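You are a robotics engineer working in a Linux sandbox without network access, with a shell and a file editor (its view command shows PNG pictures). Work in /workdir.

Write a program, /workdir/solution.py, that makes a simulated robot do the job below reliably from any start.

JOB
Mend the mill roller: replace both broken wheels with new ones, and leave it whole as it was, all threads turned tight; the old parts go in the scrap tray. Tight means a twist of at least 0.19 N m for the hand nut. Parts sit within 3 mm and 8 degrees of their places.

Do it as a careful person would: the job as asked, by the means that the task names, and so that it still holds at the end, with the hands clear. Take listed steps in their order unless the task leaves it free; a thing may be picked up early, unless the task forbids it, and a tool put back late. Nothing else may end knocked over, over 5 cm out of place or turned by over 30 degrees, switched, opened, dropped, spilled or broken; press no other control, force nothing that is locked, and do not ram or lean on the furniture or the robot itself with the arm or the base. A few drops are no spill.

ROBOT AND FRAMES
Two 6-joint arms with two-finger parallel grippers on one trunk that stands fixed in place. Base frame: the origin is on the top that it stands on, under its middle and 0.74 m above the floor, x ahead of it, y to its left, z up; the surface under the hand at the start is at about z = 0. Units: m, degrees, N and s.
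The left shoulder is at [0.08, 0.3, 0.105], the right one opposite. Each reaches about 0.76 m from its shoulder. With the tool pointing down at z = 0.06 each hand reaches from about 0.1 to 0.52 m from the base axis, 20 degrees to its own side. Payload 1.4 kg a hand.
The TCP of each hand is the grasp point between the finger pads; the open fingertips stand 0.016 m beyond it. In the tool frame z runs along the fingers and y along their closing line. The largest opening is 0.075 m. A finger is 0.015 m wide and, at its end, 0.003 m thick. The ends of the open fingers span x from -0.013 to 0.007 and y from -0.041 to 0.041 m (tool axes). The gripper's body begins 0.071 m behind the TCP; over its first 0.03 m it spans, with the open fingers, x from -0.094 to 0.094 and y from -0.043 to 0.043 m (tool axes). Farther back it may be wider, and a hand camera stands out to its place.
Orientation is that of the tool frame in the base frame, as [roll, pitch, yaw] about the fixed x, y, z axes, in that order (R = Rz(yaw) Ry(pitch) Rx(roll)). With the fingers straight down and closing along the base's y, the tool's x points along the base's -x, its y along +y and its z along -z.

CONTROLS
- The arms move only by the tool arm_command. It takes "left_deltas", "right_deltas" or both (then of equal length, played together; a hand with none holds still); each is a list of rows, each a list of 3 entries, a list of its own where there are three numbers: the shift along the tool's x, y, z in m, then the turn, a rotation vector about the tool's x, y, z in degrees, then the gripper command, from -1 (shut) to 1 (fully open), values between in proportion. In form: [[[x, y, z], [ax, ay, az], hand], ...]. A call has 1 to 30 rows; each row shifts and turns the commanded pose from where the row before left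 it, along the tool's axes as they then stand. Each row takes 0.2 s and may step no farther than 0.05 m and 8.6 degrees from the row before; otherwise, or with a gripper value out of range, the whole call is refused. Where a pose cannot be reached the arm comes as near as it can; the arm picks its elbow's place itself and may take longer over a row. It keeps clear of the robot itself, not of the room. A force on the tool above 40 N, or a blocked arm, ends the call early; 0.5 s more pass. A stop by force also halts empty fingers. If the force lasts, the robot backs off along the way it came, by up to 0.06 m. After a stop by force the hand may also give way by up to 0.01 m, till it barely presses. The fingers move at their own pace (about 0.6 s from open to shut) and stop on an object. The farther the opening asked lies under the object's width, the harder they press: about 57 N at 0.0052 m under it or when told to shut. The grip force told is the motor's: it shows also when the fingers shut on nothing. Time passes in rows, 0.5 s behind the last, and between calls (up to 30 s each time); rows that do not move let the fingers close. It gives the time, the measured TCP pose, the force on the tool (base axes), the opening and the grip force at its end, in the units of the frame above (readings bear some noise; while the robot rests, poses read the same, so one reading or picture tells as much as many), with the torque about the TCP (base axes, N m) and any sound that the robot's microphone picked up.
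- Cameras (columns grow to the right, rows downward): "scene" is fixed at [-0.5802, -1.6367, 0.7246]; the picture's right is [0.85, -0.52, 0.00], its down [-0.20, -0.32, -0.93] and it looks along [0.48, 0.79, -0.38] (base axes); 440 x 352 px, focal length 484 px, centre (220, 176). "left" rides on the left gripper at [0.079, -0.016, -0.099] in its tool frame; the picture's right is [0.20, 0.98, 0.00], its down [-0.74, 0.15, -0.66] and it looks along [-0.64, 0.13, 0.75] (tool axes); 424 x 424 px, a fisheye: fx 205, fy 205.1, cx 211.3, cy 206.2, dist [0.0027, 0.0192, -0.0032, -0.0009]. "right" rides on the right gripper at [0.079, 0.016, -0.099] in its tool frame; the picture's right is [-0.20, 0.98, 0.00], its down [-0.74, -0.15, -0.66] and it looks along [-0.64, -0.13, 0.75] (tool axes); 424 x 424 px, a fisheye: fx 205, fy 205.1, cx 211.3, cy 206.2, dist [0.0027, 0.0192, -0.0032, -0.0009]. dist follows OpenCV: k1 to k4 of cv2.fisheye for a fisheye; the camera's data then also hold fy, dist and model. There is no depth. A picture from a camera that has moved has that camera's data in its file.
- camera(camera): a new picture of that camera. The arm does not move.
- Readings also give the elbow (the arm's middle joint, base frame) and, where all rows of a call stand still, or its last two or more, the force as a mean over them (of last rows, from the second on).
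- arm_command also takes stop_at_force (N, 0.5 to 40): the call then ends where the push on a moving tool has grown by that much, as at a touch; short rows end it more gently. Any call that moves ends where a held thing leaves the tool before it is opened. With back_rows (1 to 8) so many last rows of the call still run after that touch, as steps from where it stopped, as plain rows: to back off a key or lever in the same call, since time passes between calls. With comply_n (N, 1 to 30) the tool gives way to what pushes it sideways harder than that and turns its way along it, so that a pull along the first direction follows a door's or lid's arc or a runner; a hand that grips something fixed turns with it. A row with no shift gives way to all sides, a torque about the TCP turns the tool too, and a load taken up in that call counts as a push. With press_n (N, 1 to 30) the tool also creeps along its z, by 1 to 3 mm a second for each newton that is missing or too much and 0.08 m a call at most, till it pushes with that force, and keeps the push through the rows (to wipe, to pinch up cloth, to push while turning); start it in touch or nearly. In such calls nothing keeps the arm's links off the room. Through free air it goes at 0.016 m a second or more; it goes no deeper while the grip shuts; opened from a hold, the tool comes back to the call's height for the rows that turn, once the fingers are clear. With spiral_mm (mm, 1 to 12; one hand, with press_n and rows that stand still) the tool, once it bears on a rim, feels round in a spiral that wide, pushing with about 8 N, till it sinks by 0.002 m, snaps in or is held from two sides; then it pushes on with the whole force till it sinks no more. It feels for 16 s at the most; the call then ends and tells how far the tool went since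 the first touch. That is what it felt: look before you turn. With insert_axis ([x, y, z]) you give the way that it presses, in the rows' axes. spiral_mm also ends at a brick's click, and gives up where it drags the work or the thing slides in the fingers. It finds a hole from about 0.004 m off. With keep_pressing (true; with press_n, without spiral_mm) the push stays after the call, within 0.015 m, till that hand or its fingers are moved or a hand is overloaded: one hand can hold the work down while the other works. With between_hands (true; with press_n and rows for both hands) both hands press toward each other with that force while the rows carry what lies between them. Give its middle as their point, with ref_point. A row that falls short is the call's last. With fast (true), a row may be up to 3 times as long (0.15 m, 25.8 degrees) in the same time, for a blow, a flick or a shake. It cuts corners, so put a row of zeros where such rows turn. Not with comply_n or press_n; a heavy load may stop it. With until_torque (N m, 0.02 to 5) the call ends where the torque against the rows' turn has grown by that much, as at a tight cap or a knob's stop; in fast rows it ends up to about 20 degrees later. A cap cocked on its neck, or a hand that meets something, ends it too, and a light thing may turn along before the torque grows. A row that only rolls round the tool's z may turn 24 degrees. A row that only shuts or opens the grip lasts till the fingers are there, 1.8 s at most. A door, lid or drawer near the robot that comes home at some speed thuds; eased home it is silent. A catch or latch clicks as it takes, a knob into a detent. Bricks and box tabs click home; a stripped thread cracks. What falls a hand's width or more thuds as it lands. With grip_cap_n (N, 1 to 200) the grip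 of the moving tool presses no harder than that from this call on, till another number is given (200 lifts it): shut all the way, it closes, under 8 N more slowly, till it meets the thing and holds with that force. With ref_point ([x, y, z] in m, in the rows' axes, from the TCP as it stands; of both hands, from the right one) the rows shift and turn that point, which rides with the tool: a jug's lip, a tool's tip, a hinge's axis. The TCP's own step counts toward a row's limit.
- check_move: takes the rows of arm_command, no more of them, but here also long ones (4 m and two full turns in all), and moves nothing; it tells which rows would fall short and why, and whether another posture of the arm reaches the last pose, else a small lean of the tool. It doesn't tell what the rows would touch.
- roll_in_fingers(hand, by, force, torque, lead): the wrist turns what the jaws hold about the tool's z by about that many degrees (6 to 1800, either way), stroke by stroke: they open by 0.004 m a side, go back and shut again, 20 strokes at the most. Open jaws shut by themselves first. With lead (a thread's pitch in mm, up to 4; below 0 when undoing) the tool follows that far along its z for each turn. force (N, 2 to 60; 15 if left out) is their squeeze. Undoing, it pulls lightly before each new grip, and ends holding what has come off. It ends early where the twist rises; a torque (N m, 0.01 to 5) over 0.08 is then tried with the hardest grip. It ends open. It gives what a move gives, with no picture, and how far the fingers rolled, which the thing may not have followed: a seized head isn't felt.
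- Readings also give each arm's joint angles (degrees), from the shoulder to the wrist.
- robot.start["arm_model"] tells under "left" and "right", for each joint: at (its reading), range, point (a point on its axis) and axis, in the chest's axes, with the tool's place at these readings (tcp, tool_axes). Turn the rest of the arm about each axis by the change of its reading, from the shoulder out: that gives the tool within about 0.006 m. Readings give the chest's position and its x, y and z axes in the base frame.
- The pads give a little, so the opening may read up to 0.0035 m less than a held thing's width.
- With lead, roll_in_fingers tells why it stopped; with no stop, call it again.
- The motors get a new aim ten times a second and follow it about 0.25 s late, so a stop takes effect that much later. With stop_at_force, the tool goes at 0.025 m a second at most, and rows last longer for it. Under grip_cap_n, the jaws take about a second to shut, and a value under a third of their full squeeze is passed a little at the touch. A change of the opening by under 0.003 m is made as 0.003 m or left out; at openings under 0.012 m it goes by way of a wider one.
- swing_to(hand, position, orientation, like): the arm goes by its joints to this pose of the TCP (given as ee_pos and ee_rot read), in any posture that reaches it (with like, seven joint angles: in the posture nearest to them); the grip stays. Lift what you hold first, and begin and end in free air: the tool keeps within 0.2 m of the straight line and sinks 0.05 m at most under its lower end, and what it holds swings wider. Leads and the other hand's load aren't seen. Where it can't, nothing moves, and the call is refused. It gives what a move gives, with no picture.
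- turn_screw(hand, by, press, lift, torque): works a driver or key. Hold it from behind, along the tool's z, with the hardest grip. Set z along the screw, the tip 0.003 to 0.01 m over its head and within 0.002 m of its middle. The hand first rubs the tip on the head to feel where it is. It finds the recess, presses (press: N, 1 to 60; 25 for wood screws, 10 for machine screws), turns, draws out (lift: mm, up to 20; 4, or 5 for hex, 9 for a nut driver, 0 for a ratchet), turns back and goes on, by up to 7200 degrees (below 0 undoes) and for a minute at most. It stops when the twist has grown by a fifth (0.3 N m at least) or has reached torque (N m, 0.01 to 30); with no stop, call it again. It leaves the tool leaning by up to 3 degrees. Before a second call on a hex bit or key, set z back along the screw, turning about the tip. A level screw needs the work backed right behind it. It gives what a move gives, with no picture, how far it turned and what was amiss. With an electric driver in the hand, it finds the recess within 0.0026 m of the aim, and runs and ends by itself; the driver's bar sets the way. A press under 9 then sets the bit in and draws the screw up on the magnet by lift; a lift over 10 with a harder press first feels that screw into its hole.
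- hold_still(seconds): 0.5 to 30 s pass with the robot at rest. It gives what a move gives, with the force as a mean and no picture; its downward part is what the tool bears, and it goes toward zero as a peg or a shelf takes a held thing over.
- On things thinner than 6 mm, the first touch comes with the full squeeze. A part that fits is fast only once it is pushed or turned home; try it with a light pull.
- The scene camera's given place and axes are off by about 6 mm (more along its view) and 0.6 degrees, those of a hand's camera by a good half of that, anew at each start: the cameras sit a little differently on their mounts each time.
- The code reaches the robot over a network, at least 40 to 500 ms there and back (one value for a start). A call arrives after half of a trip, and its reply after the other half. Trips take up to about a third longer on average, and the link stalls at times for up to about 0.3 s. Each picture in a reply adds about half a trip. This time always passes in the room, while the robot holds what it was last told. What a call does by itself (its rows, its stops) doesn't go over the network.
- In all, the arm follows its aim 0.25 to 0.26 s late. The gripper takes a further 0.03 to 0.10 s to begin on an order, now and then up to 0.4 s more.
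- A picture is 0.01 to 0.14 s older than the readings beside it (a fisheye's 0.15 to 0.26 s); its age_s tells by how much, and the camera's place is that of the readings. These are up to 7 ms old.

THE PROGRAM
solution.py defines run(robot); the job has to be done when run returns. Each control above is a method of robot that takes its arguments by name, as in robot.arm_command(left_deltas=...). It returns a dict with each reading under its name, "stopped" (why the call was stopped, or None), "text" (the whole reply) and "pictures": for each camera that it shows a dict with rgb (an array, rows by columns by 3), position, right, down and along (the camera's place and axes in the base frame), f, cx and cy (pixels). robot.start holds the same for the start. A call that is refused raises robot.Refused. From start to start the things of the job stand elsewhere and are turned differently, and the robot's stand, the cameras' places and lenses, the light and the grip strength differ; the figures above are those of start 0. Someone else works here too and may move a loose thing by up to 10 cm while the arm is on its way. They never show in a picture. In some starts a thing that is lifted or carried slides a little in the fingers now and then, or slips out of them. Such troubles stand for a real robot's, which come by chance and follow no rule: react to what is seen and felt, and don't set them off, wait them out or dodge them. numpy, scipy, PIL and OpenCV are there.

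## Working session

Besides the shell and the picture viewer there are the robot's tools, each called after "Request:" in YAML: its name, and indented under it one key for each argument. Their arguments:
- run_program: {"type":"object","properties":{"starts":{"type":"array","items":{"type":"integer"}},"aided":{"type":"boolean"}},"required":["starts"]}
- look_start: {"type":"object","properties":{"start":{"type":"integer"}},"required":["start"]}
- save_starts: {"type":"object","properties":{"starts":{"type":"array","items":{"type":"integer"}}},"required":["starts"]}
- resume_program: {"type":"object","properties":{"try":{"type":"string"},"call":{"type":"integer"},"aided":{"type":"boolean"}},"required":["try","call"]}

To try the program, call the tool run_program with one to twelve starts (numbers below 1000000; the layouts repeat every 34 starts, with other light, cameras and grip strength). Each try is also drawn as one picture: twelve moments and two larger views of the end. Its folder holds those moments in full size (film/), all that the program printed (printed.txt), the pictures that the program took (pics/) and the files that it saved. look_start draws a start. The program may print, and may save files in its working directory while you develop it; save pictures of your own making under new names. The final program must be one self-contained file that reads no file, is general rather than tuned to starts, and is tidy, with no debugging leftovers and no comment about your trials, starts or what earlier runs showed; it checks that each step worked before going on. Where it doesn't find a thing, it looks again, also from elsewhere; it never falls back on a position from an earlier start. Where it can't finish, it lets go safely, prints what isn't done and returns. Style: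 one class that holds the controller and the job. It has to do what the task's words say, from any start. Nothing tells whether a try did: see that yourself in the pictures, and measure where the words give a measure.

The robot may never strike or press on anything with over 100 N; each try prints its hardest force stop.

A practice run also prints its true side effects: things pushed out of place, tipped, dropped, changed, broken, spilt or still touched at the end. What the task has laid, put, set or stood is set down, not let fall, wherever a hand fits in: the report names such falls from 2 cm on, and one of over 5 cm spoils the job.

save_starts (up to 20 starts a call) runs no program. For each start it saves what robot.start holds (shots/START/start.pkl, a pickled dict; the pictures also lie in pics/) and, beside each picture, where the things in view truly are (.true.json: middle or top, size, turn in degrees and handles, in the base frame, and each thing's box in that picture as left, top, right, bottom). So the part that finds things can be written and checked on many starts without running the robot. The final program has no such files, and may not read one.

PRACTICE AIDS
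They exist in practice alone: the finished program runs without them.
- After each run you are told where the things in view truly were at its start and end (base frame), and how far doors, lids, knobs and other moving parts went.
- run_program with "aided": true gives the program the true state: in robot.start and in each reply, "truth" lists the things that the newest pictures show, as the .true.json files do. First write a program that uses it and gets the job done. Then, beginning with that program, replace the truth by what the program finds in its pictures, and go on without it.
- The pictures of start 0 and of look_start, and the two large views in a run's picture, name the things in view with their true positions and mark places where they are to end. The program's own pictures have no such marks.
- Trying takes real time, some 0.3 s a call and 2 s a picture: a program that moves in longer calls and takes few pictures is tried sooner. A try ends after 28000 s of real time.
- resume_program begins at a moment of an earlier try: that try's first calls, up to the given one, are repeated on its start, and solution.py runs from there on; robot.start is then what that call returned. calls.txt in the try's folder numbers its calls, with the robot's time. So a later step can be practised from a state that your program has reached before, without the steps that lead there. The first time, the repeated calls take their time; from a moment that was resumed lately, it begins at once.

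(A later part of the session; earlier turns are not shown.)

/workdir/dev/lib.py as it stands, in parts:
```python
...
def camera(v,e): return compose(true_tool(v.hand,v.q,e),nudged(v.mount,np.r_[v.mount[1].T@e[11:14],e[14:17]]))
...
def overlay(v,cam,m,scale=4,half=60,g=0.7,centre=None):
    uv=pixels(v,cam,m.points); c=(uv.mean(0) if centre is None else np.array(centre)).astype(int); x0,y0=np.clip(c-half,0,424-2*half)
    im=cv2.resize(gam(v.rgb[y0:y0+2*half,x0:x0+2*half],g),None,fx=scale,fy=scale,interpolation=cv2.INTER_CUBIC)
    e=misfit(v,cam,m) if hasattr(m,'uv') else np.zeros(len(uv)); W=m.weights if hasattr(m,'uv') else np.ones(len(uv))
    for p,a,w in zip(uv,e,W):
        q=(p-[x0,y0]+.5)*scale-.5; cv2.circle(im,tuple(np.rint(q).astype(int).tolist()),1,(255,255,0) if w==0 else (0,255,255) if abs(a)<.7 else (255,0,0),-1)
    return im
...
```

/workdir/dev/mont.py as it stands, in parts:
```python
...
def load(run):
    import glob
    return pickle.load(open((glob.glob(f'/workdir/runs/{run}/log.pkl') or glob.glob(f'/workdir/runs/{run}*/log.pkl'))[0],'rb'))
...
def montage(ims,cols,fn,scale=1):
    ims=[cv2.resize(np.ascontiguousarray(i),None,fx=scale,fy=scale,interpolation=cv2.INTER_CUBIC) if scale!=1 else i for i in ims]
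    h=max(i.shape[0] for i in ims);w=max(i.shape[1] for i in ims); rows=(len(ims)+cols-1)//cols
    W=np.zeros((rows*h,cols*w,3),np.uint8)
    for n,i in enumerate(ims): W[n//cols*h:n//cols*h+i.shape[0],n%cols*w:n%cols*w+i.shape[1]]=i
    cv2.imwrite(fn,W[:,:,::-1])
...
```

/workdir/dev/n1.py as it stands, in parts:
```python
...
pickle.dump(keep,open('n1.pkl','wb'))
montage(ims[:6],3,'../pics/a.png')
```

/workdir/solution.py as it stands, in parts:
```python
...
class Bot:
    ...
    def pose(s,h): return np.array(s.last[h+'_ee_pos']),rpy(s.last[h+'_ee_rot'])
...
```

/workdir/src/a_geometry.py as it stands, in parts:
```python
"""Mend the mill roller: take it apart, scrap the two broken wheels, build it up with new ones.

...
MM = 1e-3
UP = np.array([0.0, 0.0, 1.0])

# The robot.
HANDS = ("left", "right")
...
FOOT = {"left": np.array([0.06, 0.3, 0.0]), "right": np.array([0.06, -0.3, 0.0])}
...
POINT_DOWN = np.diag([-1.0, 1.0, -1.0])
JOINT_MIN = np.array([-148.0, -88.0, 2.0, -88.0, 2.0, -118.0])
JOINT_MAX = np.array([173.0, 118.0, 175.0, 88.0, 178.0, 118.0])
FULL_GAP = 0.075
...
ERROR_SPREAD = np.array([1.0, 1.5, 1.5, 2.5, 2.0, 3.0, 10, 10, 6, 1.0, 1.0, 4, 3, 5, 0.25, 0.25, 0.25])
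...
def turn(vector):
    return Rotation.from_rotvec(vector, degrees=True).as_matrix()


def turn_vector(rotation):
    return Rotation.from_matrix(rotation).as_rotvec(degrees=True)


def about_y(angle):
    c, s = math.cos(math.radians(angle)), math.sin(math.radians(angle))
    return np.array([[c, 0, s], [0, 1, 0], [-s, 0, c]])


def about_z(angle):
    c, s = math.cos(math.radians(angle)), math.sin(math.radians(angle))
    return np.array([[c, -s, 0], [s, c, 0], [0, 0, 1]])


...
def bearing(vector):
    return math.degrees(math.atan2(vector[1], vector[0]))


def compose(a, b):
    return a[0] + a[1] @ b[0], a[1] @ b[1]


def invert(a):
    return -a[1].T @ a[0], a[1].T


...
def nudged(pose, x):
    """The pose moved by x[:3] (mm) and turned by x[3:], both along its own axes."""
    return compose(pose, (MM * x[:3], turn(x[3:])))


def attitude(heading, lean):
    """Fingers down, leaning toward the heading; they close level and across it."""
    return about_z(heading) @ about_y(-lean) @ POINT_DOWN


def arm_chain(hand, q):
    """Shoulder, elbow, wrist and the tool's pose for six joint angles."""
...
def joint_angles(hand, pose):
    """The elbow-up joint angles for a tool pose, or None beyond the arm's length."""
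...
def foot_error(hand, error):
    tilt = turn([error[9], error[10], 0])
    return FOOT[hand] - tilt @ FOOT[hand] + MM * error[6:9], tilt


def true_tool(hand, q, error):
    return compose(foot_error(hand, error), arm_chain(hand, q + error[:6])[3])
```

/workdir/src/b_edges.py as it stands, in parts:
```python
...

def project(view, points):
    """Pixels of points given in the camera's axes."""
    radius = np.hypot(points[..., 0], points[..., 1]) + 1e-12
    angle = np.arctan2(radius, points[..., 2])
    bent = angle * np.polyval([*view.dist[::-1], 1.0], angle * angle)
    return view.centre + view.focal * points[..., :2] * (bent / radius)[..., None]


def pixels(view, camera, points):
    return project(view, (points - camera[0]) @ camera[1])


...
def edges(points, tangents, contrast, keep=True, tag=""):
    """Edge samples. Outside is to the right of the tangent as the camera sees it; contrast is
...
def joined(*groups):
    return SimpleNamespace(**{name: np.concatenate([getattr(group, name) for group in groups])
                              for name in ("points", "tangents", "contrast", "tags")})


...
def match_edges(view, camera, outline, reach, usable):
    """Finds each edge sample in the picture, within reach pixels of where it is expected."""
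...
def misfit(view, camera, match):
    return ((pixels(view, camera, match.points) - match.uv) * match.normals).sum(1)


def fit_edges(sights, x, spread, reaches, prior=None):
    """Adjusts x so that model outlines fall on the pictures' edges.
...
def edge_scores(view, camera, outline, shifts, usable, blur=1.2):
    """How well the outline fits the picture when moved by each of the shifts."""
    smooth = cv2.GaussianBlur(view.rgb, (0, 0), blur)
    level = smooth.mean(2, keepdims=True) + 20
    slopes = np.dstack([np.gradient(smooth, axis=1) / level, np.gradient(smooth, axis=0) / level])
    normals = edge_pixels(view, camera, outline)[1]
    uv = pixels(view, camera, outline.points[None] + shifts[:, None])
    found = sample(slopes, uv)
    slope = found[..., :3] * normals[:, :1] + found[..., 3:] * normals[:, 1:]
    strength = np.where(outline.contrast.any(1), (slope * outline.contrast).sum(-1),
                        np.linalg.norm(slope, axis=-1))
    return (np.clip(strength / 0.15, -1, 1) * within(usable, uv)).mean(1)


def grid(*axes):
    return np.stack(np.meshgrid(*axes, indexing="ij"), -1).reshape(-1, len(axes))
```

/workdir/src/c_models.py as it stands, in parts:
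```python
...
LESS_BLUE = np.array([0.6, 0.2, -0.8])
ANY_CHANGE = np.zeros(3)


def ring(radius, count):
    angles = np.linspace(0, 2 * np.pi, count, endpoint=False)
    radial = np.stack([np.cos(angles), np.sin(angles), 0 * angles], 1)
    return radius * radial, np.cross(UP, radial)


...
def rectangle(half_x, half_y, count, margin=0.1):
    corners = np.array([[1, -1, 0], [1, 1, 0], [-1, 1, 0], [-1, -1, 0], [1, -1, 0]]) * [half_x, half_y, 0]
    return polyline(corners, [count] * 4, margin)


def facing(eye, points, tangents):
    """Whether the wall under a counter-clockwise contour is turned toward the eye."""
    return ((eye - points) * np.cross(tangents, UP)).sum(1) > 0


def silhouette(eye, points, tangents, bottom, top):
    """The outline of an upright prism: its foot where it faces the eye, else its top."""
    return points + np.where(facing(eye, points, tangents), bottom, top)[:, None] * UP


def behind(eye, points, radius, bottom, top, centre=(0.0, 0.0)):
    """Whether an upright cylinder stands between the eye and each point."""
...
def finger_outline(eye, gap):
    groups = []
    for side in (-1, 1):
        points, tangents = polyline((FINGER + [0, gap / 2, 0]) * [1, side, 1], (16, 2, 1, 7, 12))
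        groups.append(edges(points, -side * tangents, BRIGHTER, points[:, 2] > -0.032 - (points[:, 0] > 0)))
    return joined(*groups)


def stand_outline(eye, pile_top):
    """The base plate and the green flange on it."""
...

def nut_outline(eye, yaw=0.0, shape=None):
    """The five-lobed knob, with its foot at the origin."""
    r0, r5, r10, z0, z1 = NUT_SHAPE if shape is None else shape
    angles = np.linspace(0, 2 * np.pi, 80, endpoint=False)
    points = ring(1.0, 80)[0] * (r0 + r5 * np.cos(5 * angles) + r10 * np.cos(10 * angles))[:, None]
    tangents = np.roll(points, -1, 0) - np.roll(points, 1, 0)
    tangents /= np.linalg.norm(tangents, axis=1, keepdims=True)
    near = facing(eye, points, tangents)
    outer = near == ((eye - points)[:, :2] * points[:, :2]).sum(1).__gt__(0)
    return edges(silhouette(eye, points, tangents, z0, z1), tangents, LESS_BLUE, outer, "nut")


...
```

```bash
cd /workdir/dev && cat > feas.py <<'E'
from lib import *
def margin(h,pose):
    q=joint_angles(h,pose)
    return -99 if q is None else min((q-JOINT_MIN).min(),(JOINT_MAX-q).min())
for r in (0.119,0.193,0.223):
  for z in (0.166,0.18,0.20):
    print('r',r,'z',z)
    for lean in (0,10,15,20,25,30):
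        print('   lean',lean,[round(float(margin('right',(FOOT['right']+[r,0,z],attitude(p,lean)))),1) for p in (0,18,36,54,72,90)])
E
python3 feas.py
```

```text
r 0.119 z 0.166
   lean 0 [-1.5, -1.7, -2.1, -2.8, -3.9, -5.3]
   lean 10 [3.1, 2.7, 1.5, -0.5, -3.1, -6.1]
   lean 15 [5.5, 4.9, 3.1, 0.2, -3.4, -7.4]
   lean 20 [7.9, 7.0, 4.3, 0.3, -4.5, -9.4]
   lean 25 [10.3, 8.9, 5.1, -0.3, -6.3, -11.9]
   lean 30 [12.6, 10.6, 5.1, -2.0, -8.9, -14.8]
r 0.119 z 0.18
   lean 0 [-4.5, -4.6, -5.1, -5.8, -6.8, -8.1]
   lean 10 [0.4, -0.0, -1.3, -3.3, -5.9, -8.9]
   lean 15 [2.9, 2.2, 0.4, -2.5, -6.2, -10.2]
   lean 20 [5.4, 4.4, 1.7, -2.3, -7.2, -12.2]
   lean 25 [7.9, 6.5, 2.6, -2.9, -9.0, -14.7]
   lean 30 [10.4, 8.3, 2.7, -4.5, -11.7, -17.7]
r 0.119 z 0.2
   lean 0 [-8.7, -8.9, -9.3, -9.9, -10.9, -12.1]
   lean 10 [-3.6, -4.0, -5.2, -7.2, -9.8, -12.9]
   lean 15 [-0.9, -1.6, -3.4, -6.4, -10.1, -14.2]
   lean 20 [1.8, 0.8, -2.0, -6.1, -11.1, -16.2]
   lean 25 [4.5, 3.1, -1.0, -6.7, -12.9, -18.7]
   lean 30 [7.3, 5.1, -0.8, -8.3, -15.6, -21.8]
r 0.193 z 0.166
   lean 0 [2.8, 2.8, 2.6, 2.3, 1.8, 1.1]
   lean 10 [10.0, 9.6, 8.3, 6.2, 3.5, 0.4]
   lean 15 [13.7, 13.0, 11.0, 7.8, 3.9, -0.5]
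   lean 20 [17.3, 16.4, 13.6, 9.3, 3.9, -1.8]
   lean 25 [21.0, 19.7, 16.1, 10.4, 3.5, -3.5]
   lean 30 [24.7, 23.1, 18.3, 11.1, 2.6, -5.6]
r 0.193 z 0.18
   lean 0 [-0.4, -0.4, -0.6, -0.8, -1.3, -2.0]
   lean 10 [6.9, 6.5, 5.2, 3.1, 0.4, -2.7]
   lean 15 [10.7, 10.0, 8.0, 4.8, 0.8, -3.6]
   lean 20 [14.4, 13.4, 10.6, 6.3, 0.9, -4.9]
   lean 25 [18.2, 16.9, 13.2, 7.4, 0.5, -6.6]
   lean 30 [22.0, 20.3, 15.5, 8.2, -0.4, -8.7]
r 0.193 z 0.2
   lean 0 [-4.9, -5.0, -5.1, -5.4, -5.8, -6.4]
   lean 10 [2.5, 2.1, 0.8, -1.3, -4.0, -7.1]
   lean 15 [6.4, 5.7, 3.6, 0.5, -3.5, -8.0]
   lean 20 [10.2, 9.3, 6.4, 2.0, -3.5, -9.3]
   lean 25 [14.1, 12.8, 9.0, 3.2, -3.9, -11.0]
   lean 30 [18.1, 16.4, 11.5, 4.0, -4.7, -13.2]
r 0.223 z 0.166
   lean 0 [3.3, 3.2, 3.2, 3.1, 2.9, 2.5]
   lean 10 [11.5, 11.1, 9.7, 7.6, 4.9, 1.8]
   lean 15 [15.7, 15.0, 12.9, 9.7, 5.6, 1.0]
   lean 20 [19.9, 18.9, 16.0, 11.5, 5.9, -0.1]
   lean 25 [24.1, 22.8, 19.1, 13.1, 5.9, -1.7]
   lean 30 [28.4, 26.8, 22.0, 14.5, 5.5, -3.6]
r 0.223 z 0.18
   lean 0 [0.0, 0.0, 0.0, -0.1, -0.3, -0.6]
   lean 10 [8.4, 7.9, 6.6, 4.5, 1.8, -1.3]
   lean 15 [12.6, 11.9, 9.8, 6.6, 2.4, -2.1]
   lean 20 [16.9, 15.9, 13.0, 8.4, 2.8, -3.3]
   lean 25 [21.2, 19.9, 16.0, 10.1, 2.8, -4.8]
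   lean 30 [25.5, 23.9, 19.0, 11.5, 2.4, -6.7]
r 0.223 z 0.2
   lean 0 [-4.7, -4.7, -4.7, -4.7, -4.9, -5.2]
   lean 10 [3.8, 3.4, 2.1, -0.0, -2.8, -5.8]
   lean 15 [8.2, 7.4, 5.4, 2.1, -2.1, -6.7]
   lean 20 [12.5, 11.5, 8.6, 4.0, -1.7, -7.8]
   lean 25 [17.0, 15.6, 11.7, 5.7, -1.7, -9.4]
   lean 30 [21.4, 19.7, 14.8, 7.1, -2.1, -11.3]
```

```bash
cd /workdir && python3 - <<'E'
import re
p='src/a_geometry.py'; s=open(p).read()
s=s.replace('''def true_tool(hand, q, error):
    return compose(foot_error(hand, error), arm_chain(hand, q + error[:6])[3])
''','''def true_tool(hand, q, error):
    return compose(foot_error(hand, error), arm_chain(hand, q + error[:6])[3])


def motor_angles(hand, pose, error):
    """The joint readings at which the tool truly has this pose, or None."""
    q = joint_angles(hand, compose(invert(foot_error(hand, error)), pose))
    return None if q is None else q - error[:6]


def between(a, b, share):
    return a[0] + share * (b[0] - a[0]), a[1] @ turn(share * turn_vector(a[1].T @ b[1]))


def apart(a, b):
    """Distance and angle between two poses."""
    return np.linalg.norm(a[0] - b[0]), np.linalg.norm(turn_vector(a[1].T @ b[1]))


def swung(pose, centre, angle):
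    """The pose turned about the vertical through centre."""
    return centre + about_z(angle) @ (pose[0] - centre), about_z(angle) @ pose[1]
''')
open(p,'w').write(s)
p='src/b_edges.py'; s=open(p).read()
s=s.replace("cv2.GaussianBlur(view.rgb, (0, 0), blur)","cv2.GaussianBlur(view.rgb.astype(np.float32), (0, 0), blur)")
open(p,'w').write(s)
E
cat > src/e_motion.py <<'E'
class RollerRepair:
    """Drives one arm at a time (self.hand) in true poses, and does the job with it."""

    def __init__(self, robot):
        self.robot = robot
        self.readings = robot.start
        self.arms = {}
        for self.hand in HANDS:
            mount = compose(invert(self.reading()), camera_pose(robot.start["pictures"][self.hand]))
            self.arms[self.hand] = SimpleNamespace(gap=FULL_GAP, mount=mount, error=np.zeros(17))

    # ------------------------------------------------------------ motion

    @property
    def arm(self):
        return self.arms[self.hand]

    def read(self, name):
        return np.array(self.readings[f"{self.hand}_{name}"])

    def reading(self):
        return self.read("ee_pos"), Rotation.from_euler("xyz", self.read("ee_rot"), degrees=True).as_matrix()

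    def tool(self):
        """The tool's true pose, as far as the calibration knows it."""
        return true_tool(self.hand, joint_angles(self.hand, self.reading()), self.arm.error)

    def margin(self, pose):
        """Degrees left to the nearest joint limit at this pose."""
        q = motor_angles(self.hand, pose, self.arm.error)
        return -99.0 if q is None else min((q - JOINT_MIN).min(), (JOINT_MAX - q).min())

    def send(self, steps, **options):
        """Plays (shift, turn) steps with the present opening; tells why they were stopped, if so."""
        grip = float(np.clip(2 * self.arm.gap / FULL_GAP - 1, -1, 1))
        rows = [[list(map(float, shift)), list(map(float, spin)), grip] for shift, spin in steps]
        for first in range(0, len(rows), 30):
            self.readings = self.robot.arm_command(**{f"{self.hand}_deltas": rows[first:first + 30]}, **options)
            if self.readings["stopped"]:
                return self.readings["stopped"]
        return None

    def move(self, *poses, stride=0.03, rest=0, **options):
        """Moves along straight stretches through the poses, then stands still for rest rows."""
        steps, start, before = [], self.tool(), self.reading()
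        for goal in poses:
            distance, angle = apart(start, goal)
            count = max(1, math.ceil(max(distance / stride, angle / 7.5)))
            for i in range(1, count + 1):
                q = motor_angles(self.hand, between(start, goal, i / count), self.arm.error)
                if q is None:
                    raise RuntimeError("a pose is out of reach")
                after = arm_chain(self.hand, q)[3]
                shift, spin = compose(invert(before), after)
                steps.append((shift, turn_vector(spin)))
                before = after
            start = goal
        return self.send(steps + [STILL] * rest, **options)

    def settle(self, pose, tolerance=0.4 * MM, tries=4):
        """Takes out what friction and sag leave between the tool and the pose."""
        for _ in range(tries):
            distance, angle = apart(self.tool(), pose)
            if distance < tolerance and angle < tolerance / MM:
                break
            self.move(pose, rest=1)

    def fingers(self, gap, force=200):
        self.arm.gap = gap
        self.send([STILL] * 2, grip_cap_n=force)
        return float(self.read("finger_gap"))

    # ------------------------------------------------------------ seeing

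    def look(self):
        picture = self.robot.camera(camera=self.hand)["pictures"][self.hand]
        q = joint_angles(self.hand, compose(camera_pose(picture), invert(self.arm.mount)))
        return SimpleNamespace(hand=self.hand, q=q, mount=self.arm.mount, gap=float(self.read("finger_gap")),
                               rgb=np.asarray(picture["rgb"], np.uint8), dist=np.array(picture["dist"]),
                               centre=np.array([picture["cx"], picture["cy"]]),
                               focal=np.array([picture["f"], picture["fy"]]))

E
python3 - <<'E'
p='/workdir/src/b_edges.py'; s=open(p).read()
s=s.replace('''def project(view, points):''','''def camera_pose(picture):
    axes = np.stack([picture["right"], picture["down"], picture["along"]], 1)
    return np.array(picture["position"]), Rotation.from_matrix(axes).as_matrix()


def true_mount(view, error):
    return nudged(view.mount, np.r_[view.mount[1].T @ error[11:14], error[14:]])


def true_camera(view, error):
    return compose(true_tool(view.hand, view.q, error), true_mount(view, error))


def project(view, points):''')
open(p,'w').write(s)
p='/workdir/src/a_geometry.py'; s=open(p).read()
s=s.replace('''UP = np.array([0.0, 0.0, 1.0])
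''','''UP = np.array([0.0, 0.0, 1.0])
STILL = (np.zeros(3), np.zeros(3))
''')
open(p,'w').write(s)
E
cat > dev/harness.py <<'E'


# ---- dev harness
import pickle, os, time
np.set_printoptions(precision=2, suppress=True, linewidth=170)


class Logged:
    def __init__(s, robot, n=0):
        s.r, s.start, s.Refused, s.n, s.log = robot, robot.start, robot.Refused, n, [dict(robot.start)]

    def __getattr__(s, name):
        def f(**k):
            r = getattr(s.r, name)(**k)
            s.n += 1
            d = dict(r); d['call'] = (name, k); d['n'] = s.n
            s.log.append(d)
            return r
        return f


def things(d):
    T = d['truth']
    return T['things'] if isinstance(T, dict) else T


def checkpoint(job, name):
    d = {k: v for k, v in job.__dict__.items() if k != 'robot'}
    pickle.dump((job.robot.n, d), open(f'ck_{name}.pkl', 'wb'))
    print('ck', name, job.robot.n)


def restore(robot, path):
    n, d = pickle.load(open(path, 'rb'))
    job = RollerRepair.__new__(RollerRepair)
    job.__dict__.update(d)
    job.robot = Logged(robot, n)
    job.robot.log[0] = dict(job.readings)
    return job


def dump(job, **extra):
    pickle.dump(job.robot.log, open('log.pkl', 'wb'))
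    pickle.dump(extra, open('extra.pkl', 'wb'))
    checkpoint(job, 'end')


def tell(job, tag=''):
    p, R = job.tool()
    print(tag, 'p', p / MM, 'F', job.read('force'), 'T', job.read('ft_torque'), 'gap %.1f' % (job.read('finger_gap') / MM),
          'g', job.read('grasp_force'), job.readings['stopped'] or '', job.readings.get('sound', '') or '')
E
cat > dev/x1.py <<'E'
def calib(job):
    from scipy.optimize import least_squares
    T=things(job.robot.start); st=[t for t in T if t['name']=='broken wheel'][0]
    S=(np.array(st['centre'])*[1,1,0],about_z(st['yaw'])); job.S=S
    job.hand=h='right' if S[0][1]<0 else 'left'
    B=FOOT[h]; az=bearing(S[0]-B); r0=np.linalg.norm(S[0]-B); job.az=az
    def at(da,dr,z,lean,roll): return B+about_z(az+da)@[r0+dr,0,z],about_z(az+da)@about_y(-lean)@about_z(roll)@POINT_DOWN
    p,R=job.tool()
    job.move((p+[0,0,0.11],attitude(0,22)),at(0,0,0.25,24,0))
    V=[]
    for a in [(0,0,0.215,17,0),(0,0,0.215,19,45),(0,0,0.215,22,80),(0,0,0.215,19,-45),(0,0,0.215,22,-80),(0,-0.05,0.25,35,0),(25,-0.06,0.225,27,0),(-25,-0.06,0.225,27,0),(0,0.03,0.215,15,0)]:
        job.move(at(*a),rest=2); V.append(job.look())
    lens=LENS
    v=SimpleNamespace(**vars(V[0])); v.rgb=np.median([a.rgb for a in V],0)
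    D=grid(np.arange(-9,9.1),np.arange(-9,9.1),np.arange(-18,18.1,3))@v.mount[1].T
    e=np.zeros(17); e[11:14]=D[edge_scores(v,v.mount,finger_outline(None,0.075),-MM*D,lens).argmax()]
    f=fit_edges([(v,lambda x:true_mount(v,np.r_[np.zeros(11),x]),lambda eye:finger_outline(eye,0.075),lens)],e[11:],ERROR_SPREAD[11:],(3,2,2),np.zeros(6)); e[11:]=f.x
    print('mount',f.x,f.share); mv=v
    v=V[0]; o=stand_outline(compose(invert(S),true_camera(v,e))[0],0.18); best=(-9,)
    for yaw in range(-6,7,3):
        Sy=(S[0],S[1]@about_z(yaw)); D=MM*grid(np.arange(-45,46,3),np.arange(-45,46,3),np.arange(-20,21,10))
        sc=edge_scores(v,compose(invert(Sy),true_camera(v,e)),o,D,lens,1.5)
        if sc.max()>best[0]: best=(sc.max(),compose(Sy,(D[sc.argmax()],np.eye(3))))
    want=compose(S,compose(invert(best[1]),true_camera(v,e)))
    sp=ERROR_SPREAD.copy(); sp[11:14]=0.5; pr=e.copy()
    e=least_squares(lambda x:np.r_[(true_camera(v,x)[0]-want[0])/2e-3,turn_vector(true_camera(v,x)[1]@want[1].T)/.5,(x-pr)/sp],e).x
    sights=lambda Vs:[(v,(lambda x,v=v:compose(invert(S),true_camera(v,x))),lambda eye:stand_outline(eye,0.18),lens) for v in Vs]
    fs=[(mv,lambda x:true_mount(mv,x),lambda eye:finger_outline(eye,0.075),lens)]
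    for Vs,re in ((V[:1],(5,3)),([V[i] for i in (0,1,3,8)],(6,4,3)),(V,(6,4,2))):
        f=fit_edges(sights(Vs)+fs,e,sp,re,pr); e=f.x
    print('plate',e,f.share); job.arm.error=e; job.V=V

_y,_x=np.mgrid[:424,:424]; LENS=(np.hypot(_x-211.5,_y-211.5)<222)&(_x>3)&(_y>3)&(_x<420)&(_y<420)
E
cat > dev/x2.py <<'E'
def run(robot):
    job=RollerRepair(Logged(robot)); V=[]
    try:
        calib(job); checkpoint(job,'cal')
        S=job.S; az=job.az
        ny=[t for t in things(robot.start) if t['name']=='hand nut'][0]['yaw']
        print('nut yaw',ny,'az',az)
        job.move((S[0]+[0,0,0.21],attitude(az,15)),rest=2); V.append(job.look())
    finally:
        dump(job,V=V)
E
cat > mk.sh <<'E'
#!/bin/bash
cd /workdir; cat src/*.py dev/harness.py "$@" > solution.py; python3 -m py_compile solution.py
E
chmod +x mk.sh; ./mk.sh dev/x1.py dev/x2.py
```

```text
(no output)
```

Request:
run_program:
  starts: [1]
  aided: true

```text
start 1: the program ran to its end; ended at 33 s after 21 calls; force stops 0; side effects: none; picture: runs/008_start1/film.png
truly, at the start (base frame, m): crusher wheel middle [0.225, -0.2, 0.034], turned -90.0 degrees; crusher wheel middle [0.225, -0.2, 0.061], turned -90.0 degrees; crusher wheel middle [0.165, -0.046, 0.009], turned 174.0 degrees; crusher wheel middle [0.301, -0.008, 0.009], turned 81.0 degrees; drive gear middle [0.225, -0.2, 0.141], turned -90.0 degrees; hand nut middle [0.223, -0.2, 0.163], turned -90.0 degrees; broken wheel middle [0.225, -0.2, 0.088], turned -90.0 degrees; broken wheel middle [0.225, -0.2, 0.115], turned -90.0 degrees; apple mill hopper middle [0.5, 0.24, 0.072], turned -82.0 degrees; leaflet middle [0.406, -0.566, 0.133], turned -86.0 degrees; scrap tray middle [0.19, -0.5, 0.015], turned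 -90.0 degrees
truly, at the end (base frame, m): crusher wheel middle [0.225, -0.2, 0.034], turned -90.0 degrees; crusher wheel middle [0.225, -0.2, 0.061], turned -90.0 degrees; crusher wheel middle [0.165, -0.046, 0.009], turned 174.0 degrees; crusher wheel middle [0.301, -0.008, 0.009], turned 81.0 degrees; drive gear middle [0.225, -0.2, 0.141], turned -90.0 degrees; hand nut middle [0.223, -0.2, 0.163], turned -90.0 degrees; broken wheel middle [0.225, -0.2, 0.088], turned -90.0 degrees; broken wheel middle [0.225, -0.2, 0.115], turned -90.0 degrees; scrap top [0.19, -0.5, 0.004], turned -90.0 degrees; apple mill hopper middle [0.5, 0.24, 0.072], turned -82.0 degrees; scrap tray middle [0.19, -0.5, 0.015], turned -90.0 degrees; leaflet middle [0.406, -0.566, 0.133], turned -86.0 degrees
mount [ 2.33  0.87 -7.61  0.15 -0.01 -0.12] 1.0
plate [-0.34  1.36  0.57 -0.07 -0.09  0.76  3.14 -0.29 -0.18  0.68 -2.08  2.96  1.22 -6.9  -0.4  -0.07 -0.06] 0.9891196834817013
ck cal 19
nut yaw -90.0 az 31.21840276434637
ck end 21
```

```bash
cd /workdir/dev && cat >> lib.py <<'E'
_y,_x=np.mgrid[:424,:424]; LENS=(np.hypot(_x-211.5,_y-211.5)<222)&(_x>3)&(_y>3)&(_x<420)&(_y<420)
def ck(run,name='end'): return SimpleNamespace(**pickle.load(open(glob.glob(f'/workdir/runs/{run}*/ck_{name}.pkl')[0],'rb'))[1])
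def extra(run): return pickle.load(open(glob.glob(f'/workdir/runs/{run}*/extra.pkl')[0],'rb'))
def shapefit(sights,x0,sp,reaches=(4,3,2,2)):
    """sights: (view, cam(x), outline(eye,x)); outline may change with x; keeps the sample count fixed by using index masks"""
    from scipy.optimize import least_squares
    x=np.array(x0,float); sp=np.array(sp,float)
    for re in reaches:
        M=[]
        for v,cam,o in sights:
            eye=cam(x)[0]; ol=o(eye,x); idx=np.arange(len(ol.points)); ol2=SimpleNamespace(**vars(ol)); ol2.tags=idx
            m=match_edges(v,cam(x),ol2,re,LENS); M.append((m,eye,len(idx)))
        def res(y):
            out=[]
            for (v,cam,o),(m,eye,n) in zip(sights,M):
                ol=o(eye,y); P=ol.points[m.tags] if len(ol.points)==n else m.points
                out.append(((pixels(v,cam(y),P)-m.uv)*m.normals).sum(1)*np.sqrt(m.weights))
            return np.r_[np.concatenate(out),0.3*(y-x0)/sp]
        r=least_squares(res,x,loss='cauchy',f_scale=0.2*re,x_scale=sp,diff_step=None); x=r.x
    e=res(x)[:-len(x)]
    return x,np.median(np.abs(e)),(np.abs(e)<.5).mean(),[m for m,_,_ in M]
E
cat > n2.py <<'E'
from lib import *
K=pickle.load(open('n1.pkl','rb'))
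def nut(eye,x):
    r0,r5,r10,z0,z1=MM*x[:5]
    a=np.linspace(0,2*np.pi,80,endpoint=False)
    def P(r0,r5,r10): return ring(1.0,80)[0]*(r0+r5*np.cos(5*a)+r10*np.cos(10*a))[:,None]
    p0=P(*MM*np.array([22,2.5,0])); t=np.roll(p0,-1,0)-np.roll(p0,1,0); t/=np.linalg.norm(t,axis=1,keepdims=True)
    near=facing(eye,p0,t); outer=near==(((eye-p0)[:,:2]*p0[:,:2]).sum(1)>0)
    return edges(P(r0,r5,r10)+np.where(near,z0,z1)[:,None]*UP,t,LESS_BLUE,outer,'nut')
ims=[]
for run,(V,S,e,pr,sp,ny) in K.items():
    sights=[(v,(lambda x,v=v:compose(invert(compose(S,(MM*np.r_[x[5:7],0],about_z(x[7])))),true_camera(v,e))),nut) for v in V]
    x,m,s,M=shapefit(sights,np.array([22,2.5,0,165,175,0,0,ny-90]),[1,1,1,3,3,1,1,3])
    print(run,ny,x.round(2),m,s)
    if len(ims)<6:
        for i in (1,11,21): ims.append(overlay(V[i],sights[i][1](x),M[i],3,70))
montage(ims,3,'../pics/a.png')
E
python3 n2.py
```

```text
006_start1 0.0 [ 20.97   2.53   0.12 165.39 175.81   1.21  -2.3  -89.8 ] 0.19812912801573476 0.7525195968645016
006_start6 0.0 [ 21.57   2.62   0.09 165.07 174.12   0.52  -1.07 -90.12] 0.18410544557610847 0.7607433217189314
006_start9 4.0 [ 21.81   2.68   0.04 165.31 173.89   0.65  -1.34 -86.39] 0.22564731638455376 0.7334070796460177
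006_start17 0.0 [ 20.39   2.48   0.17 164.76 176.66   0.11   2.95 -90.33] 0.19068407731887652 0.7277397260273972
```

View /workdir/pics/a.png

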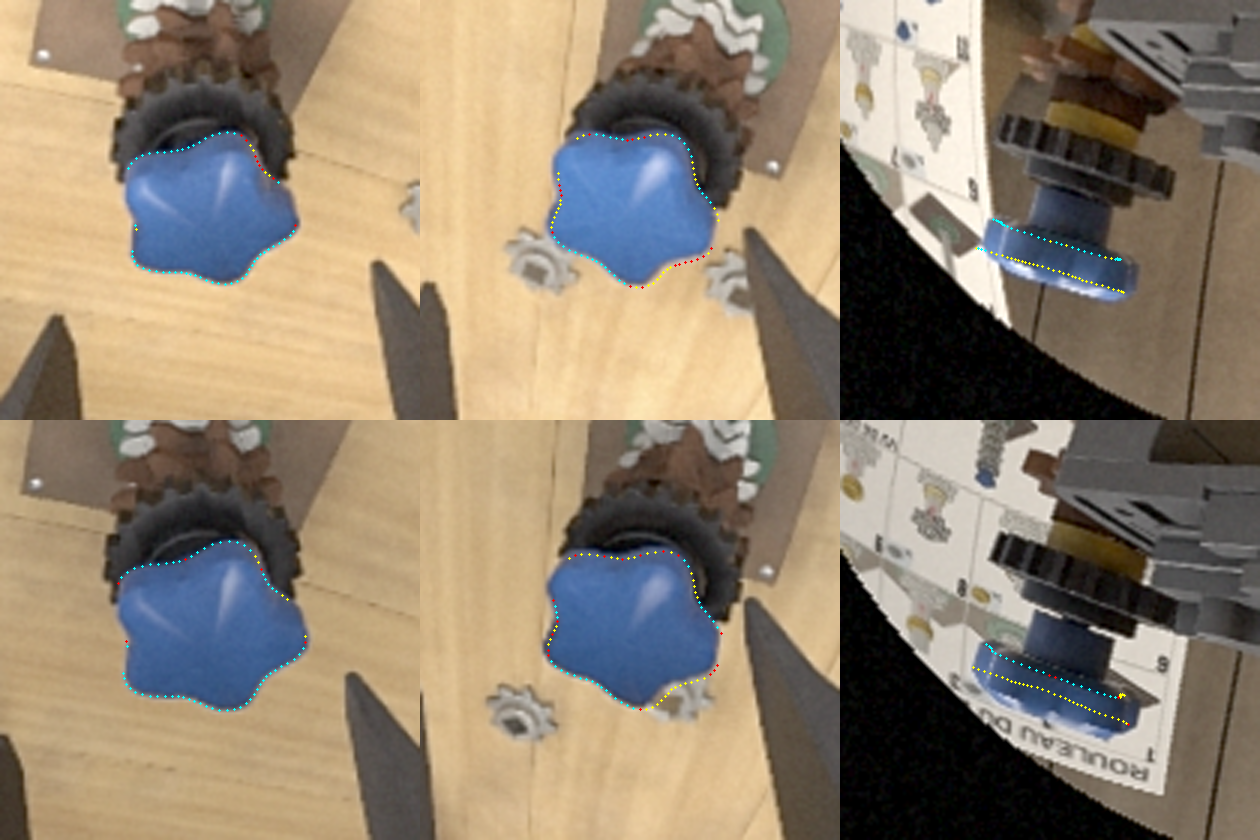

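```bash
cd /workdir/dev && cat > n3.py <<'E'
from lib import *
K=pickle.load(open('n1.pkl','rb'))
def nut(eye,x,yaw):
    r0,r5,r10,z0,z1=MM*x[:5]
    a=np.linspace(0,2*np.pi,80,endpoint=False)
    def P(r0,r5,r10): return ring(1.0,80)[0]*(r0+r5*np.cos(5*(a-np.radians(yaw)))+r10*np.cos(10*(a-np.radians(yaw))))[:,None]
    p0=P(*MM*np.array([21.5,2.5,0])); t=np.roll(p0,-1,0)-np.roll(p0,1,0); t/=np.linalg.norm(t,axis=1,keepdims=True)
    near=facing(eye,p0,t); outer=near==(((eye-p0)[:,:2]*p0[:,:2]).sum(1)>0)
    return edges(P(r0,r5,r10)+np.where(near,z0,z1)[:,None]*UP,t,LESS_BLUE,outer&(eye[2]>0.22),'nut')
def stand(eye,x):
    p0,t=rectangle(0.07,0.055,24,0.04); p=rectangle(*MM*x[:2],24,0.04)[0]; f=facing(eye,p0,t)
    a=edges(p+np.where(f,x[2],x[3])[:,None]*UP*MM,t,BRIGHTER,~behind(eye,p0+0.012*UP*~f[:,None],0.033,0.02,0.18))
    p0,t=ring(0.036,48); p=ring(MM*x[4],48)[0]; f=facing(eye,p0,t)
    b=edges(p+np.where(f,x[5],x[6])[:,None]*UP*MM,t,LESS_GREEN,~behind(eye,p0+0.014*UP,0.033,0.02,0.18))
    return joined(a,b)
free=sys.argv[1] if len(sys.argv)>1 else ''
for run,(V,S,e,pr,sp,ny) in K.items():
    V=[V[i] for i in (0,1,2,4,6,8,10,11,13,14,16,17,18,19,21,23,24,26,28) if i<len(V)]
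    def mk(v):
        v=SimpleNamespace(**vars(v)); f0=v.focal.copy()
        def cam(x):
            v.focal=f0*(1+x[30]/100)
            return compose(invert(S),true_camera(v,x))
        return v,cam,lambda eye,x:joined(nut(eye,x[17:22],x[22]),stand(eye,x[23:30]))
    sights=[mk(v) for v in V]
    mv=SimpleNamespace(**vars(V[0])); mv.rgb=np.median([a.rgb for a in V[:9]],0); f0=mv.focal.copy()
    def mc(x): mv.focal=f0*(1+x[30]/100); return true_mount(mv,x)
    sights.append((mv,mc,lambda eye,x:finger_outline(eye,0.075)))
    x0=np.r_[e[:11],pr[11:],21.5,2.5,0,165,175,ny-90,70,55,0,12,36,12,16,0]
    spp=np.r_[ERROR_SPREAD,1,1,1,3,3,3,[1 if 'p' in free else 1e-3]*2,1e-3,[1 if 'p' in free else 1e-3]*4,1 if 'f' in free else 1e-3]
    x,m,s,M=shapefit(sights,x0,spp,(4,2,2))
    print(run,x[:17].round(1),'\n   fingers alone',pr[11:].round(1),'\n   ',x[17:].round(2),round(m,3),round(s,2))
E
python3 n3.py & python3 n3.py pf > /tmp/o2; wait; echo; cat /tmp/o2
```

```text
Traceback (most recent call last):
  File "/workdir/dev/n3.py", line 31, in <module>
    x,m,s,M=shapefit(sights,x0,spp,(4,2,2))
            ~~~~~~~~^^^^^^^^^^^^^^^^^^^^^^^
  File "/workdir/dev/lib.py", line 43, in shapefit
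    eye=cam(x)[0]; ol=o(eye,x); idx=np.arange(len(ol.points)); ol2=SimpleNamespace(**vars(ol)); ol2.tags=idx
        ~~~^^^
  File "/workdir/dev/n3.py", line 23, in cam
    return compose(invert(S),true_camera(v,x))
                             ~~~~~~~~~~~^^^^^
  File "<string>", line 13, in true_camera
  File "<string>", line 9, in true_mount
  File "<string>", line 82, in nudged
  File "<string>", line 43, in turn
  File "scipy/spatial/transform/_rotation.pyx", line 1280, in scipy.spatial.transform._rotation.Rotation.from_rotvec
ValueError: Expected `rot_vec` to have shape (3,) or (N, 3), got (17,)
Traceback (most recent call last):
  File "/workdir/dev/n3.py", line 31, in <module>
    x,m,s,M=shapefit(sights,x0,spp,(4,2,2))
            ~~~~~~~~^^^^^^^^^^^^^^^^^^^^^^^
  File "/workdir/dev/lib.py", line 43, in shapefit
    eye=cam(x)[0]; ol=o(eye,x); idx=np.arange(len(ol.points)); ol2=SimpleNamespace(**vars(ol)); ol2.tags=idx
        ~~~^^^
  File "/workdir/dev/n3.py", line 23, in cam
    return compose(invert(S),true_camera(v,x))
                             ~~~~~~~~~~~^^^^^
  File "<string>", line 13, in true_camera
  File "<string>", line 9, in true_mount
  File "<string>", line 82, in nudged
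  File "<string>", line 43, in turn
  File "scipy/spatial/transform/_rotation.pyx", line 1280, in scipy.spatial.transform._rotation.Rotation.from_rotvec
ValueError: Expected `rot_vec` to have shape (3,) or (N, 3), got (17,)
```

```bash
cd /workdir/dev && sed -i 's/error\[11:14\], error\[14:\]\]/error[11:14], error[14:17]]/' ../src/b_edges.py && export OMP_NUM_THREADS=1 OPENBLAS_NUM_THREADS=1; python3 n3.py & python3 n3.py pf > /tmp/o2; wait; echo; cat /tmp/o2
```

```text
006_start1 [-0.1  1.5 -0.6  0.6 -0.2  0.5  2.2 -2.1 -1.8  0.  -1.4  2.2  2.3 -7.  -0.2 -0.4  0.2] 
   fingers alone [ 2.4  0.8 -7.7  0.2 -0.  -0.1] 
    [ 21.08   2.64   0.12 164.35 175.05 -89.97  70.    55.     0.    12.    36.    12.    16.    -0.  ] 0.192 0.85
006_start6 [ 0.4  1.1 -0.6  3.8  2.1  1.  15.3 -0.1 -6.2 -0.1 -0.9 -5.3  6.   0.7  0.  -1.7  2. ] 
   fingers alone [-4.2  0.5  3.4  0.2  0.1  0. ] 
    [ 21.28   2.69   0.09 163.95 174.32 -89.94  70.    55.     0.    12.    36.    12.    16.    -0.  ] 0.188 0.84
006_start9 [-0.5  0.8 -0.2  2.7  0.3 -1.1 12.2  2.3 -3.7 -0.2 -0.8  2.   6.8 -6.  -0.5 -0.6  0.6] 
   fingers alone [ 2.6  4.3 -6.8 -0.1  0.1 -0. ] 
    [ 21.16   2.68   0.08 164.32 174.83 -86.46  70.    55.     0.    12.    36.    12.    16.    -0.  ] 0.178 0.86
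006_start17 [-0.1  2.  -0.6 -0.1 -0.9 -3.7 -0.2 -0.3 -1.5 -0.2 -1.8  3.4  2.6 -5.9 -0.4  0.2 -0.3] 
   fingers alone [ 3.4  3.1 -6.8 -0.1  0.1 -0.1] 
    [ 21.4    2.62   0.1  164.12 174.31 -90.09  70.    55.     0.    12.    36.    12.    16.    -0.  ] 0.221 0.8

006_start1 [-0.1  1.4 -0.7  0.5 -0.1  0.8  1.8 -2.4 -1.6 -0.1 -1.2  2.1  1.8 -7.1 -0.1 -0.3  0. ] 
   fingers alone [ 2.4  0.8 -7.7  0.2 -0.  -0.1] 
    [ 21.13   2.64   0.11 164.59 175.26 -89.96  70.3   55.23   0.    11.4   36.29  12.69  15.68  -0.12] 0.2 0.86
006_start6 [ 0.3  0.9 -0.4  3.7  2.1  0.3 15.7  0.3 -7.5 -0.1 -0.9 -6.1  7.2  1.  -0.  -2.1  2.5] 
   fingers alone [-4.2  0.5  3.4  0.2  0.1  0. ] 
    [ 21.19   2.68   0.1  162.79 173.23 -89.95  69.94  55.03  -0.    10.94  36.11  12.02  15.04  -0.34] 0.175 0.88
006_start9 [-0.5  0.6 -0.2  2.7  0.3 -1.5 12.1  2.3 -4.1 -0.3 -0.7  1.3  7.4 -5.5 -0.5 -0.8  0.8] 
   fingers alone [ 2.6  4.3 -6.8 -0.1  0.1 -0. ] 
    [ 21.11   2.68   0.09 163.89 174.49 -86.48  70.18  55.14   0.    11.16  36.11  12.12  15.38  -0.37] 0.175 0.86
006_start17 [-0.1  1.7 -0.6 -0.2 -0.9 -3.9 -0.7  0.2 -2.  -0.  -1.5  3.   2.3 -6.3 -0.1  0.3 -0.4] 
   fingers alone [ 3.4  3.1 -6.8 -0.1  0.1 -0.1] 
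    [ 21.47   2.62   0.09 163.23 173.22 -90.05  70.45  55.63  -0.     9.29  36.57  11.6   14.31   0.11] 0.213 0.82
```

```bash
cd /workdir && python3 - <<'E'
p='src/c_models.py'; s=open(p).read()
i=s.index('def nut_outline')
s=s[:i]+'''def nut_outline(eye):
    """The five-lobed knob, with its foot at the origin and a lobe along x."""
    angles = np.linspace(0, 2 * np.pi, 80, endpoint=False)
    points = ring(1.0, 80)[0] * (NUT.mean_radius + NUT.wave * np.cos(5 * angles))[:, None]
    tangents = np.roll(points, -1, 0) - np.roll(points, 1, 0)
    tangents /= np.linalg.norm(tangents, axis=1, keepdims=True)
    on_near_side = ((eye - points)[:, :2] * points[:, :2]).sum(1) > 0
    return edges(silhouette(eye, points, tangents, *NUT.lobes), tangents, LESS_BLUE,
                 facing(eye, points, tangents) == on_near_side, "nut")


def placed(outline, pose):
    """The outline function of a thing that stands at this pose."""
    def moved(eye):
        local = outline(pose[1].T @ (eye - pose[0]))
        local.points, local.tangents = pose[0] + local.points @ pose[1].T, local.tangents @ pose[1].T
        return local
    return moved
'''
s=s.replace('ANY_CHANGE = np.zeros(3)\n','''ANY_CHANGE = np.zeros(3)

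PLATE = (0.07, 0.055, 0.012)
FLANGE = (0.036, 0.016)
NUT = SimpleNamespace(mean_radius=0.0212, wave=0.00267, lobes=(0.0157, 0.0261))
''')
open(p,'w').write(s)
E
cd dev && cat > n4.py <<'E'
from lib import *
K=pickle.load(open('n1.pkl','rb'));out={}
for run,(V,S,e,pr,sp,ny) in K.items():
    ny={'006_start9':3.5}.get(run,0)
    nut=placed(nut_outline,(0.1485*UP,about_z(ny-90)))
    P=[]
    for i,v in enumerate(V):
        c0=compose(invert(S),true_camera(v,e))
        o=(lambda eye:joined(stand_outline(eye,0.18),nut(eye))) if c0[0][2]>0.22 else (lambda eye:stand_outline(eye,0.18))
        f=fit_edges([(v,lambda x:nudged(c0,x),o,LENS)],np.zeros(6),[5,5,5,1,1,1],(4,3,2,1.5))
        er=misfit(v,nudged(c0,f.x),f.matches[0]); 
        if run=='006_start6': print(i,f.x.round(1),f.spread.round(2),{k:round(float(a),2) for k,a in f.shares.items()},np.median(np.abs(er)).round(2))
        P.append((v.q,compose(S,nudged(c0,f.x)),f.spread,f.share,v.mount,v.hand))
    out[run]=(P,pr,e)
pickle.dump(out,open('n4.pkl','wb'))
E
python3 n4.py
```

```text
0 [ 0.5  2.5  0.6  0.3 -0.3  0.1] [0.38 0.19 0.42 0.08 0.14 0.08] {'plate': 1.0, 'nut': 0.86, 'flange': 1.0} 0.11
1 [ 0.   1.8  0.5  0.3 -0.1  0. ] [0.33 0.18 0.35 0.07 0.12 0.09] {'plate': 1.0, 'nut': 0.84, 'flange': 1.0} 0.11
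2 [ 0.4  1.5  0.4  0.3  0.  -0. ] [0.43 0.28 0.41 0.09 0.13 0.09] {'plate': 1.0, 'nut': 0.9, 'flange': 1.0} 0.09
3 [ 0.3  1.7  0.2  0.3 -0.1  0. ] [0.33 0.18 0.35 0.07 0.12 0.09] {'plate': 1.0, 'nut': 0.88, 'flange': 1.0} 0.1
4 [ 0.1  1.7  0.2  0.3 -0.1 -0. ] [0.24 0.14 0.33 0.07 0.12 0.09] {'plate': 1.0, 'nut': 0.79, 'flange': 0.96} 0.13
5 [ 0.4  1.4  0.4  0.3  0.  -0.1] [0.32 0.18 0.35 0.07 0.12 0.09] {'plate': 1.0, 'nut': 0.81, 'flange': 1.0} 0.1
6 [-0.2  2.1  0.5  0.4 -0.1  0. ] [0.36 0.2  0.35 0.07 0.12 0.09] {'plate': 1.0, 'nut': 0.85, 'flange': 1.0} 0.1
7 [ 0.4  1.9  0.3  0.3 -0.1 -0.1] [0.33 0.18 0.35 0.07 0.12 0.09] {'plate': 1.0, 'nut': 0.8, 'flange': 1.0} 0.11
8 [ 0.3  1.3  0.6  0.3  0.2 -0.1] [0.32 0.18 0.34 0.07 0.12 0.09] {'plate': 1.0, 'nut': 0.89, 'flange': 1.0} 0.09
9 [ 0.7  1.7  0.3  0.3 -0.1 -0.1] [0.33 0.18 0.35 0.07 0.12 0.09] {'plate': 1.0, 'nut': 0.9, 'flange': 1.0} 0.11
10 [ 0.3  2.1  1.2  0.5 -0.1  0.1] [0.34 0.19 0.37 0.07 0.13 0.09] {'plate': 1.0, 'nut': 0.91, 'flange': 1.0} 0.11
11 [ 0.   2.   0.9  0.4  0.  -0. ] [0.34 0.25 0.41 0.09 0.12 0.1 ] {'plate': 0.99, 'nut': 0.87, 'flange': 1.0} 0.14
12 [ 0.4  1.5 -0.   0.2  0.1 -0.2] [0.33 0.18 0.35 0.07 0.12 0.09] {'plate': 1.0, 'nut': 0.81, 'flange': 1.0} 0.12
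13 [-0.4  0.8  0.3  0.2  0.2 -0.1] [0.28 0.17 0.32 0.07 0.11 0.09] {'plate': 1.0, 'nut': 0.93, 'flange': 0.96} 0.11
14 [-1.4  0.4  0.5  0.1  0.3 -0. ] [0.31 0.23 0.39 0.08 0.12 0.11] {'plate': 1.0, 'nut': 0.81, 'flange': 0.96} 0.13
15 [ 0.5  1.6  0.4  0.3 -0.2  0.1] [0.32 0.17 0.34 0.07 0.12 0.09] {'plate': 1.0, 'nut': 0.86, 'flange': 1.0} 0.1
16 [ 0.4  0.7 -0.7 -0.1  0.   0.2] [0.6  0.35 0.57 0.12 0.16 0.07] {'plate': 1.0, 'nut': 0.91, 'flange': 1.0} 0.13
17 [ 0.4  1.7  0.3  0.3 -0.1  0. ] [0.35 0.18 0.38 0.08 0.13 0.07] {'plate': 1.0, 'nut': 0.82, 'flange': 1.0} 0.1
18 [-0.8  0.4  0.1 -0.   0.2 -0.1] [0.63 0.53 0.33 0.11 0.13 0.14] {'plate': 0.97, 'nut': 0.73, 'flange': 1.0} 0.16
19 [ 0.2 -1.4  0.1 -0.3 -0.1 -0.4] [1.07 1.43 0.72 0.34 0.26 0.18] {'plate': 0.91, 'flange': 0.86} 0.12
20 [-0.1 -0.  -0.4  0.2 -0.  -0.3] [0.77 0.86 0.6  0.25 0.23 0.13] {'plate': 0.83, 'flange': 0.79} 0.15
21 [-1.4 -0.2 -1.1 -0.   0.4  0. ] [0.86 1.02 0.8  0.25 0.24 0.13] {'plate': 0.96, 'flange': 0.5} 0.1
22 [ 0.4 -0.4 -0.   0.  -0.  -0.2] [0.94 0.98 0.46 0.24 0.22 0.14] {'plate': 0.98, 'flange': 0.9} 0.09
23 [ 0.9 -0.4  1.   0.  -0.1  0. ] [0.48 0.35 0.29 0.06 0.12 0.13] {'plate': 1.0, 'nut': 0.85, 'flange': 1.0} 0.12
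24 [-0.2 -2.1  0.4 -0.3  0.1  0.3] [0.8  1.61 0.68 0.36 0.23 0.2 ] {'plate': 0.96, 'flange': 1.0} 0.08
25 [ 1.4 -1.8 -0.6 -0.4 -0.5  0.1] [0.82 1.08 0.66 0.23 0.29 0.33] {'plate': 0.92, 'flange': 1.0} 0.09
26 [ 1.2 -0.1  1.1  0.2 -0.2  0.1] [0.68 1.46 0.9  0.38 0.23 0.22] {'plate': 0.64, 'flange': 0.79} 0.12
27 [ 0.2 -2.2  0.5 -0.3  0.   0.3] [0.61 1.2  0.64 0.27 0.19 0.17] {'plate': 0.95, 'flange': 1.0} 0.09
```

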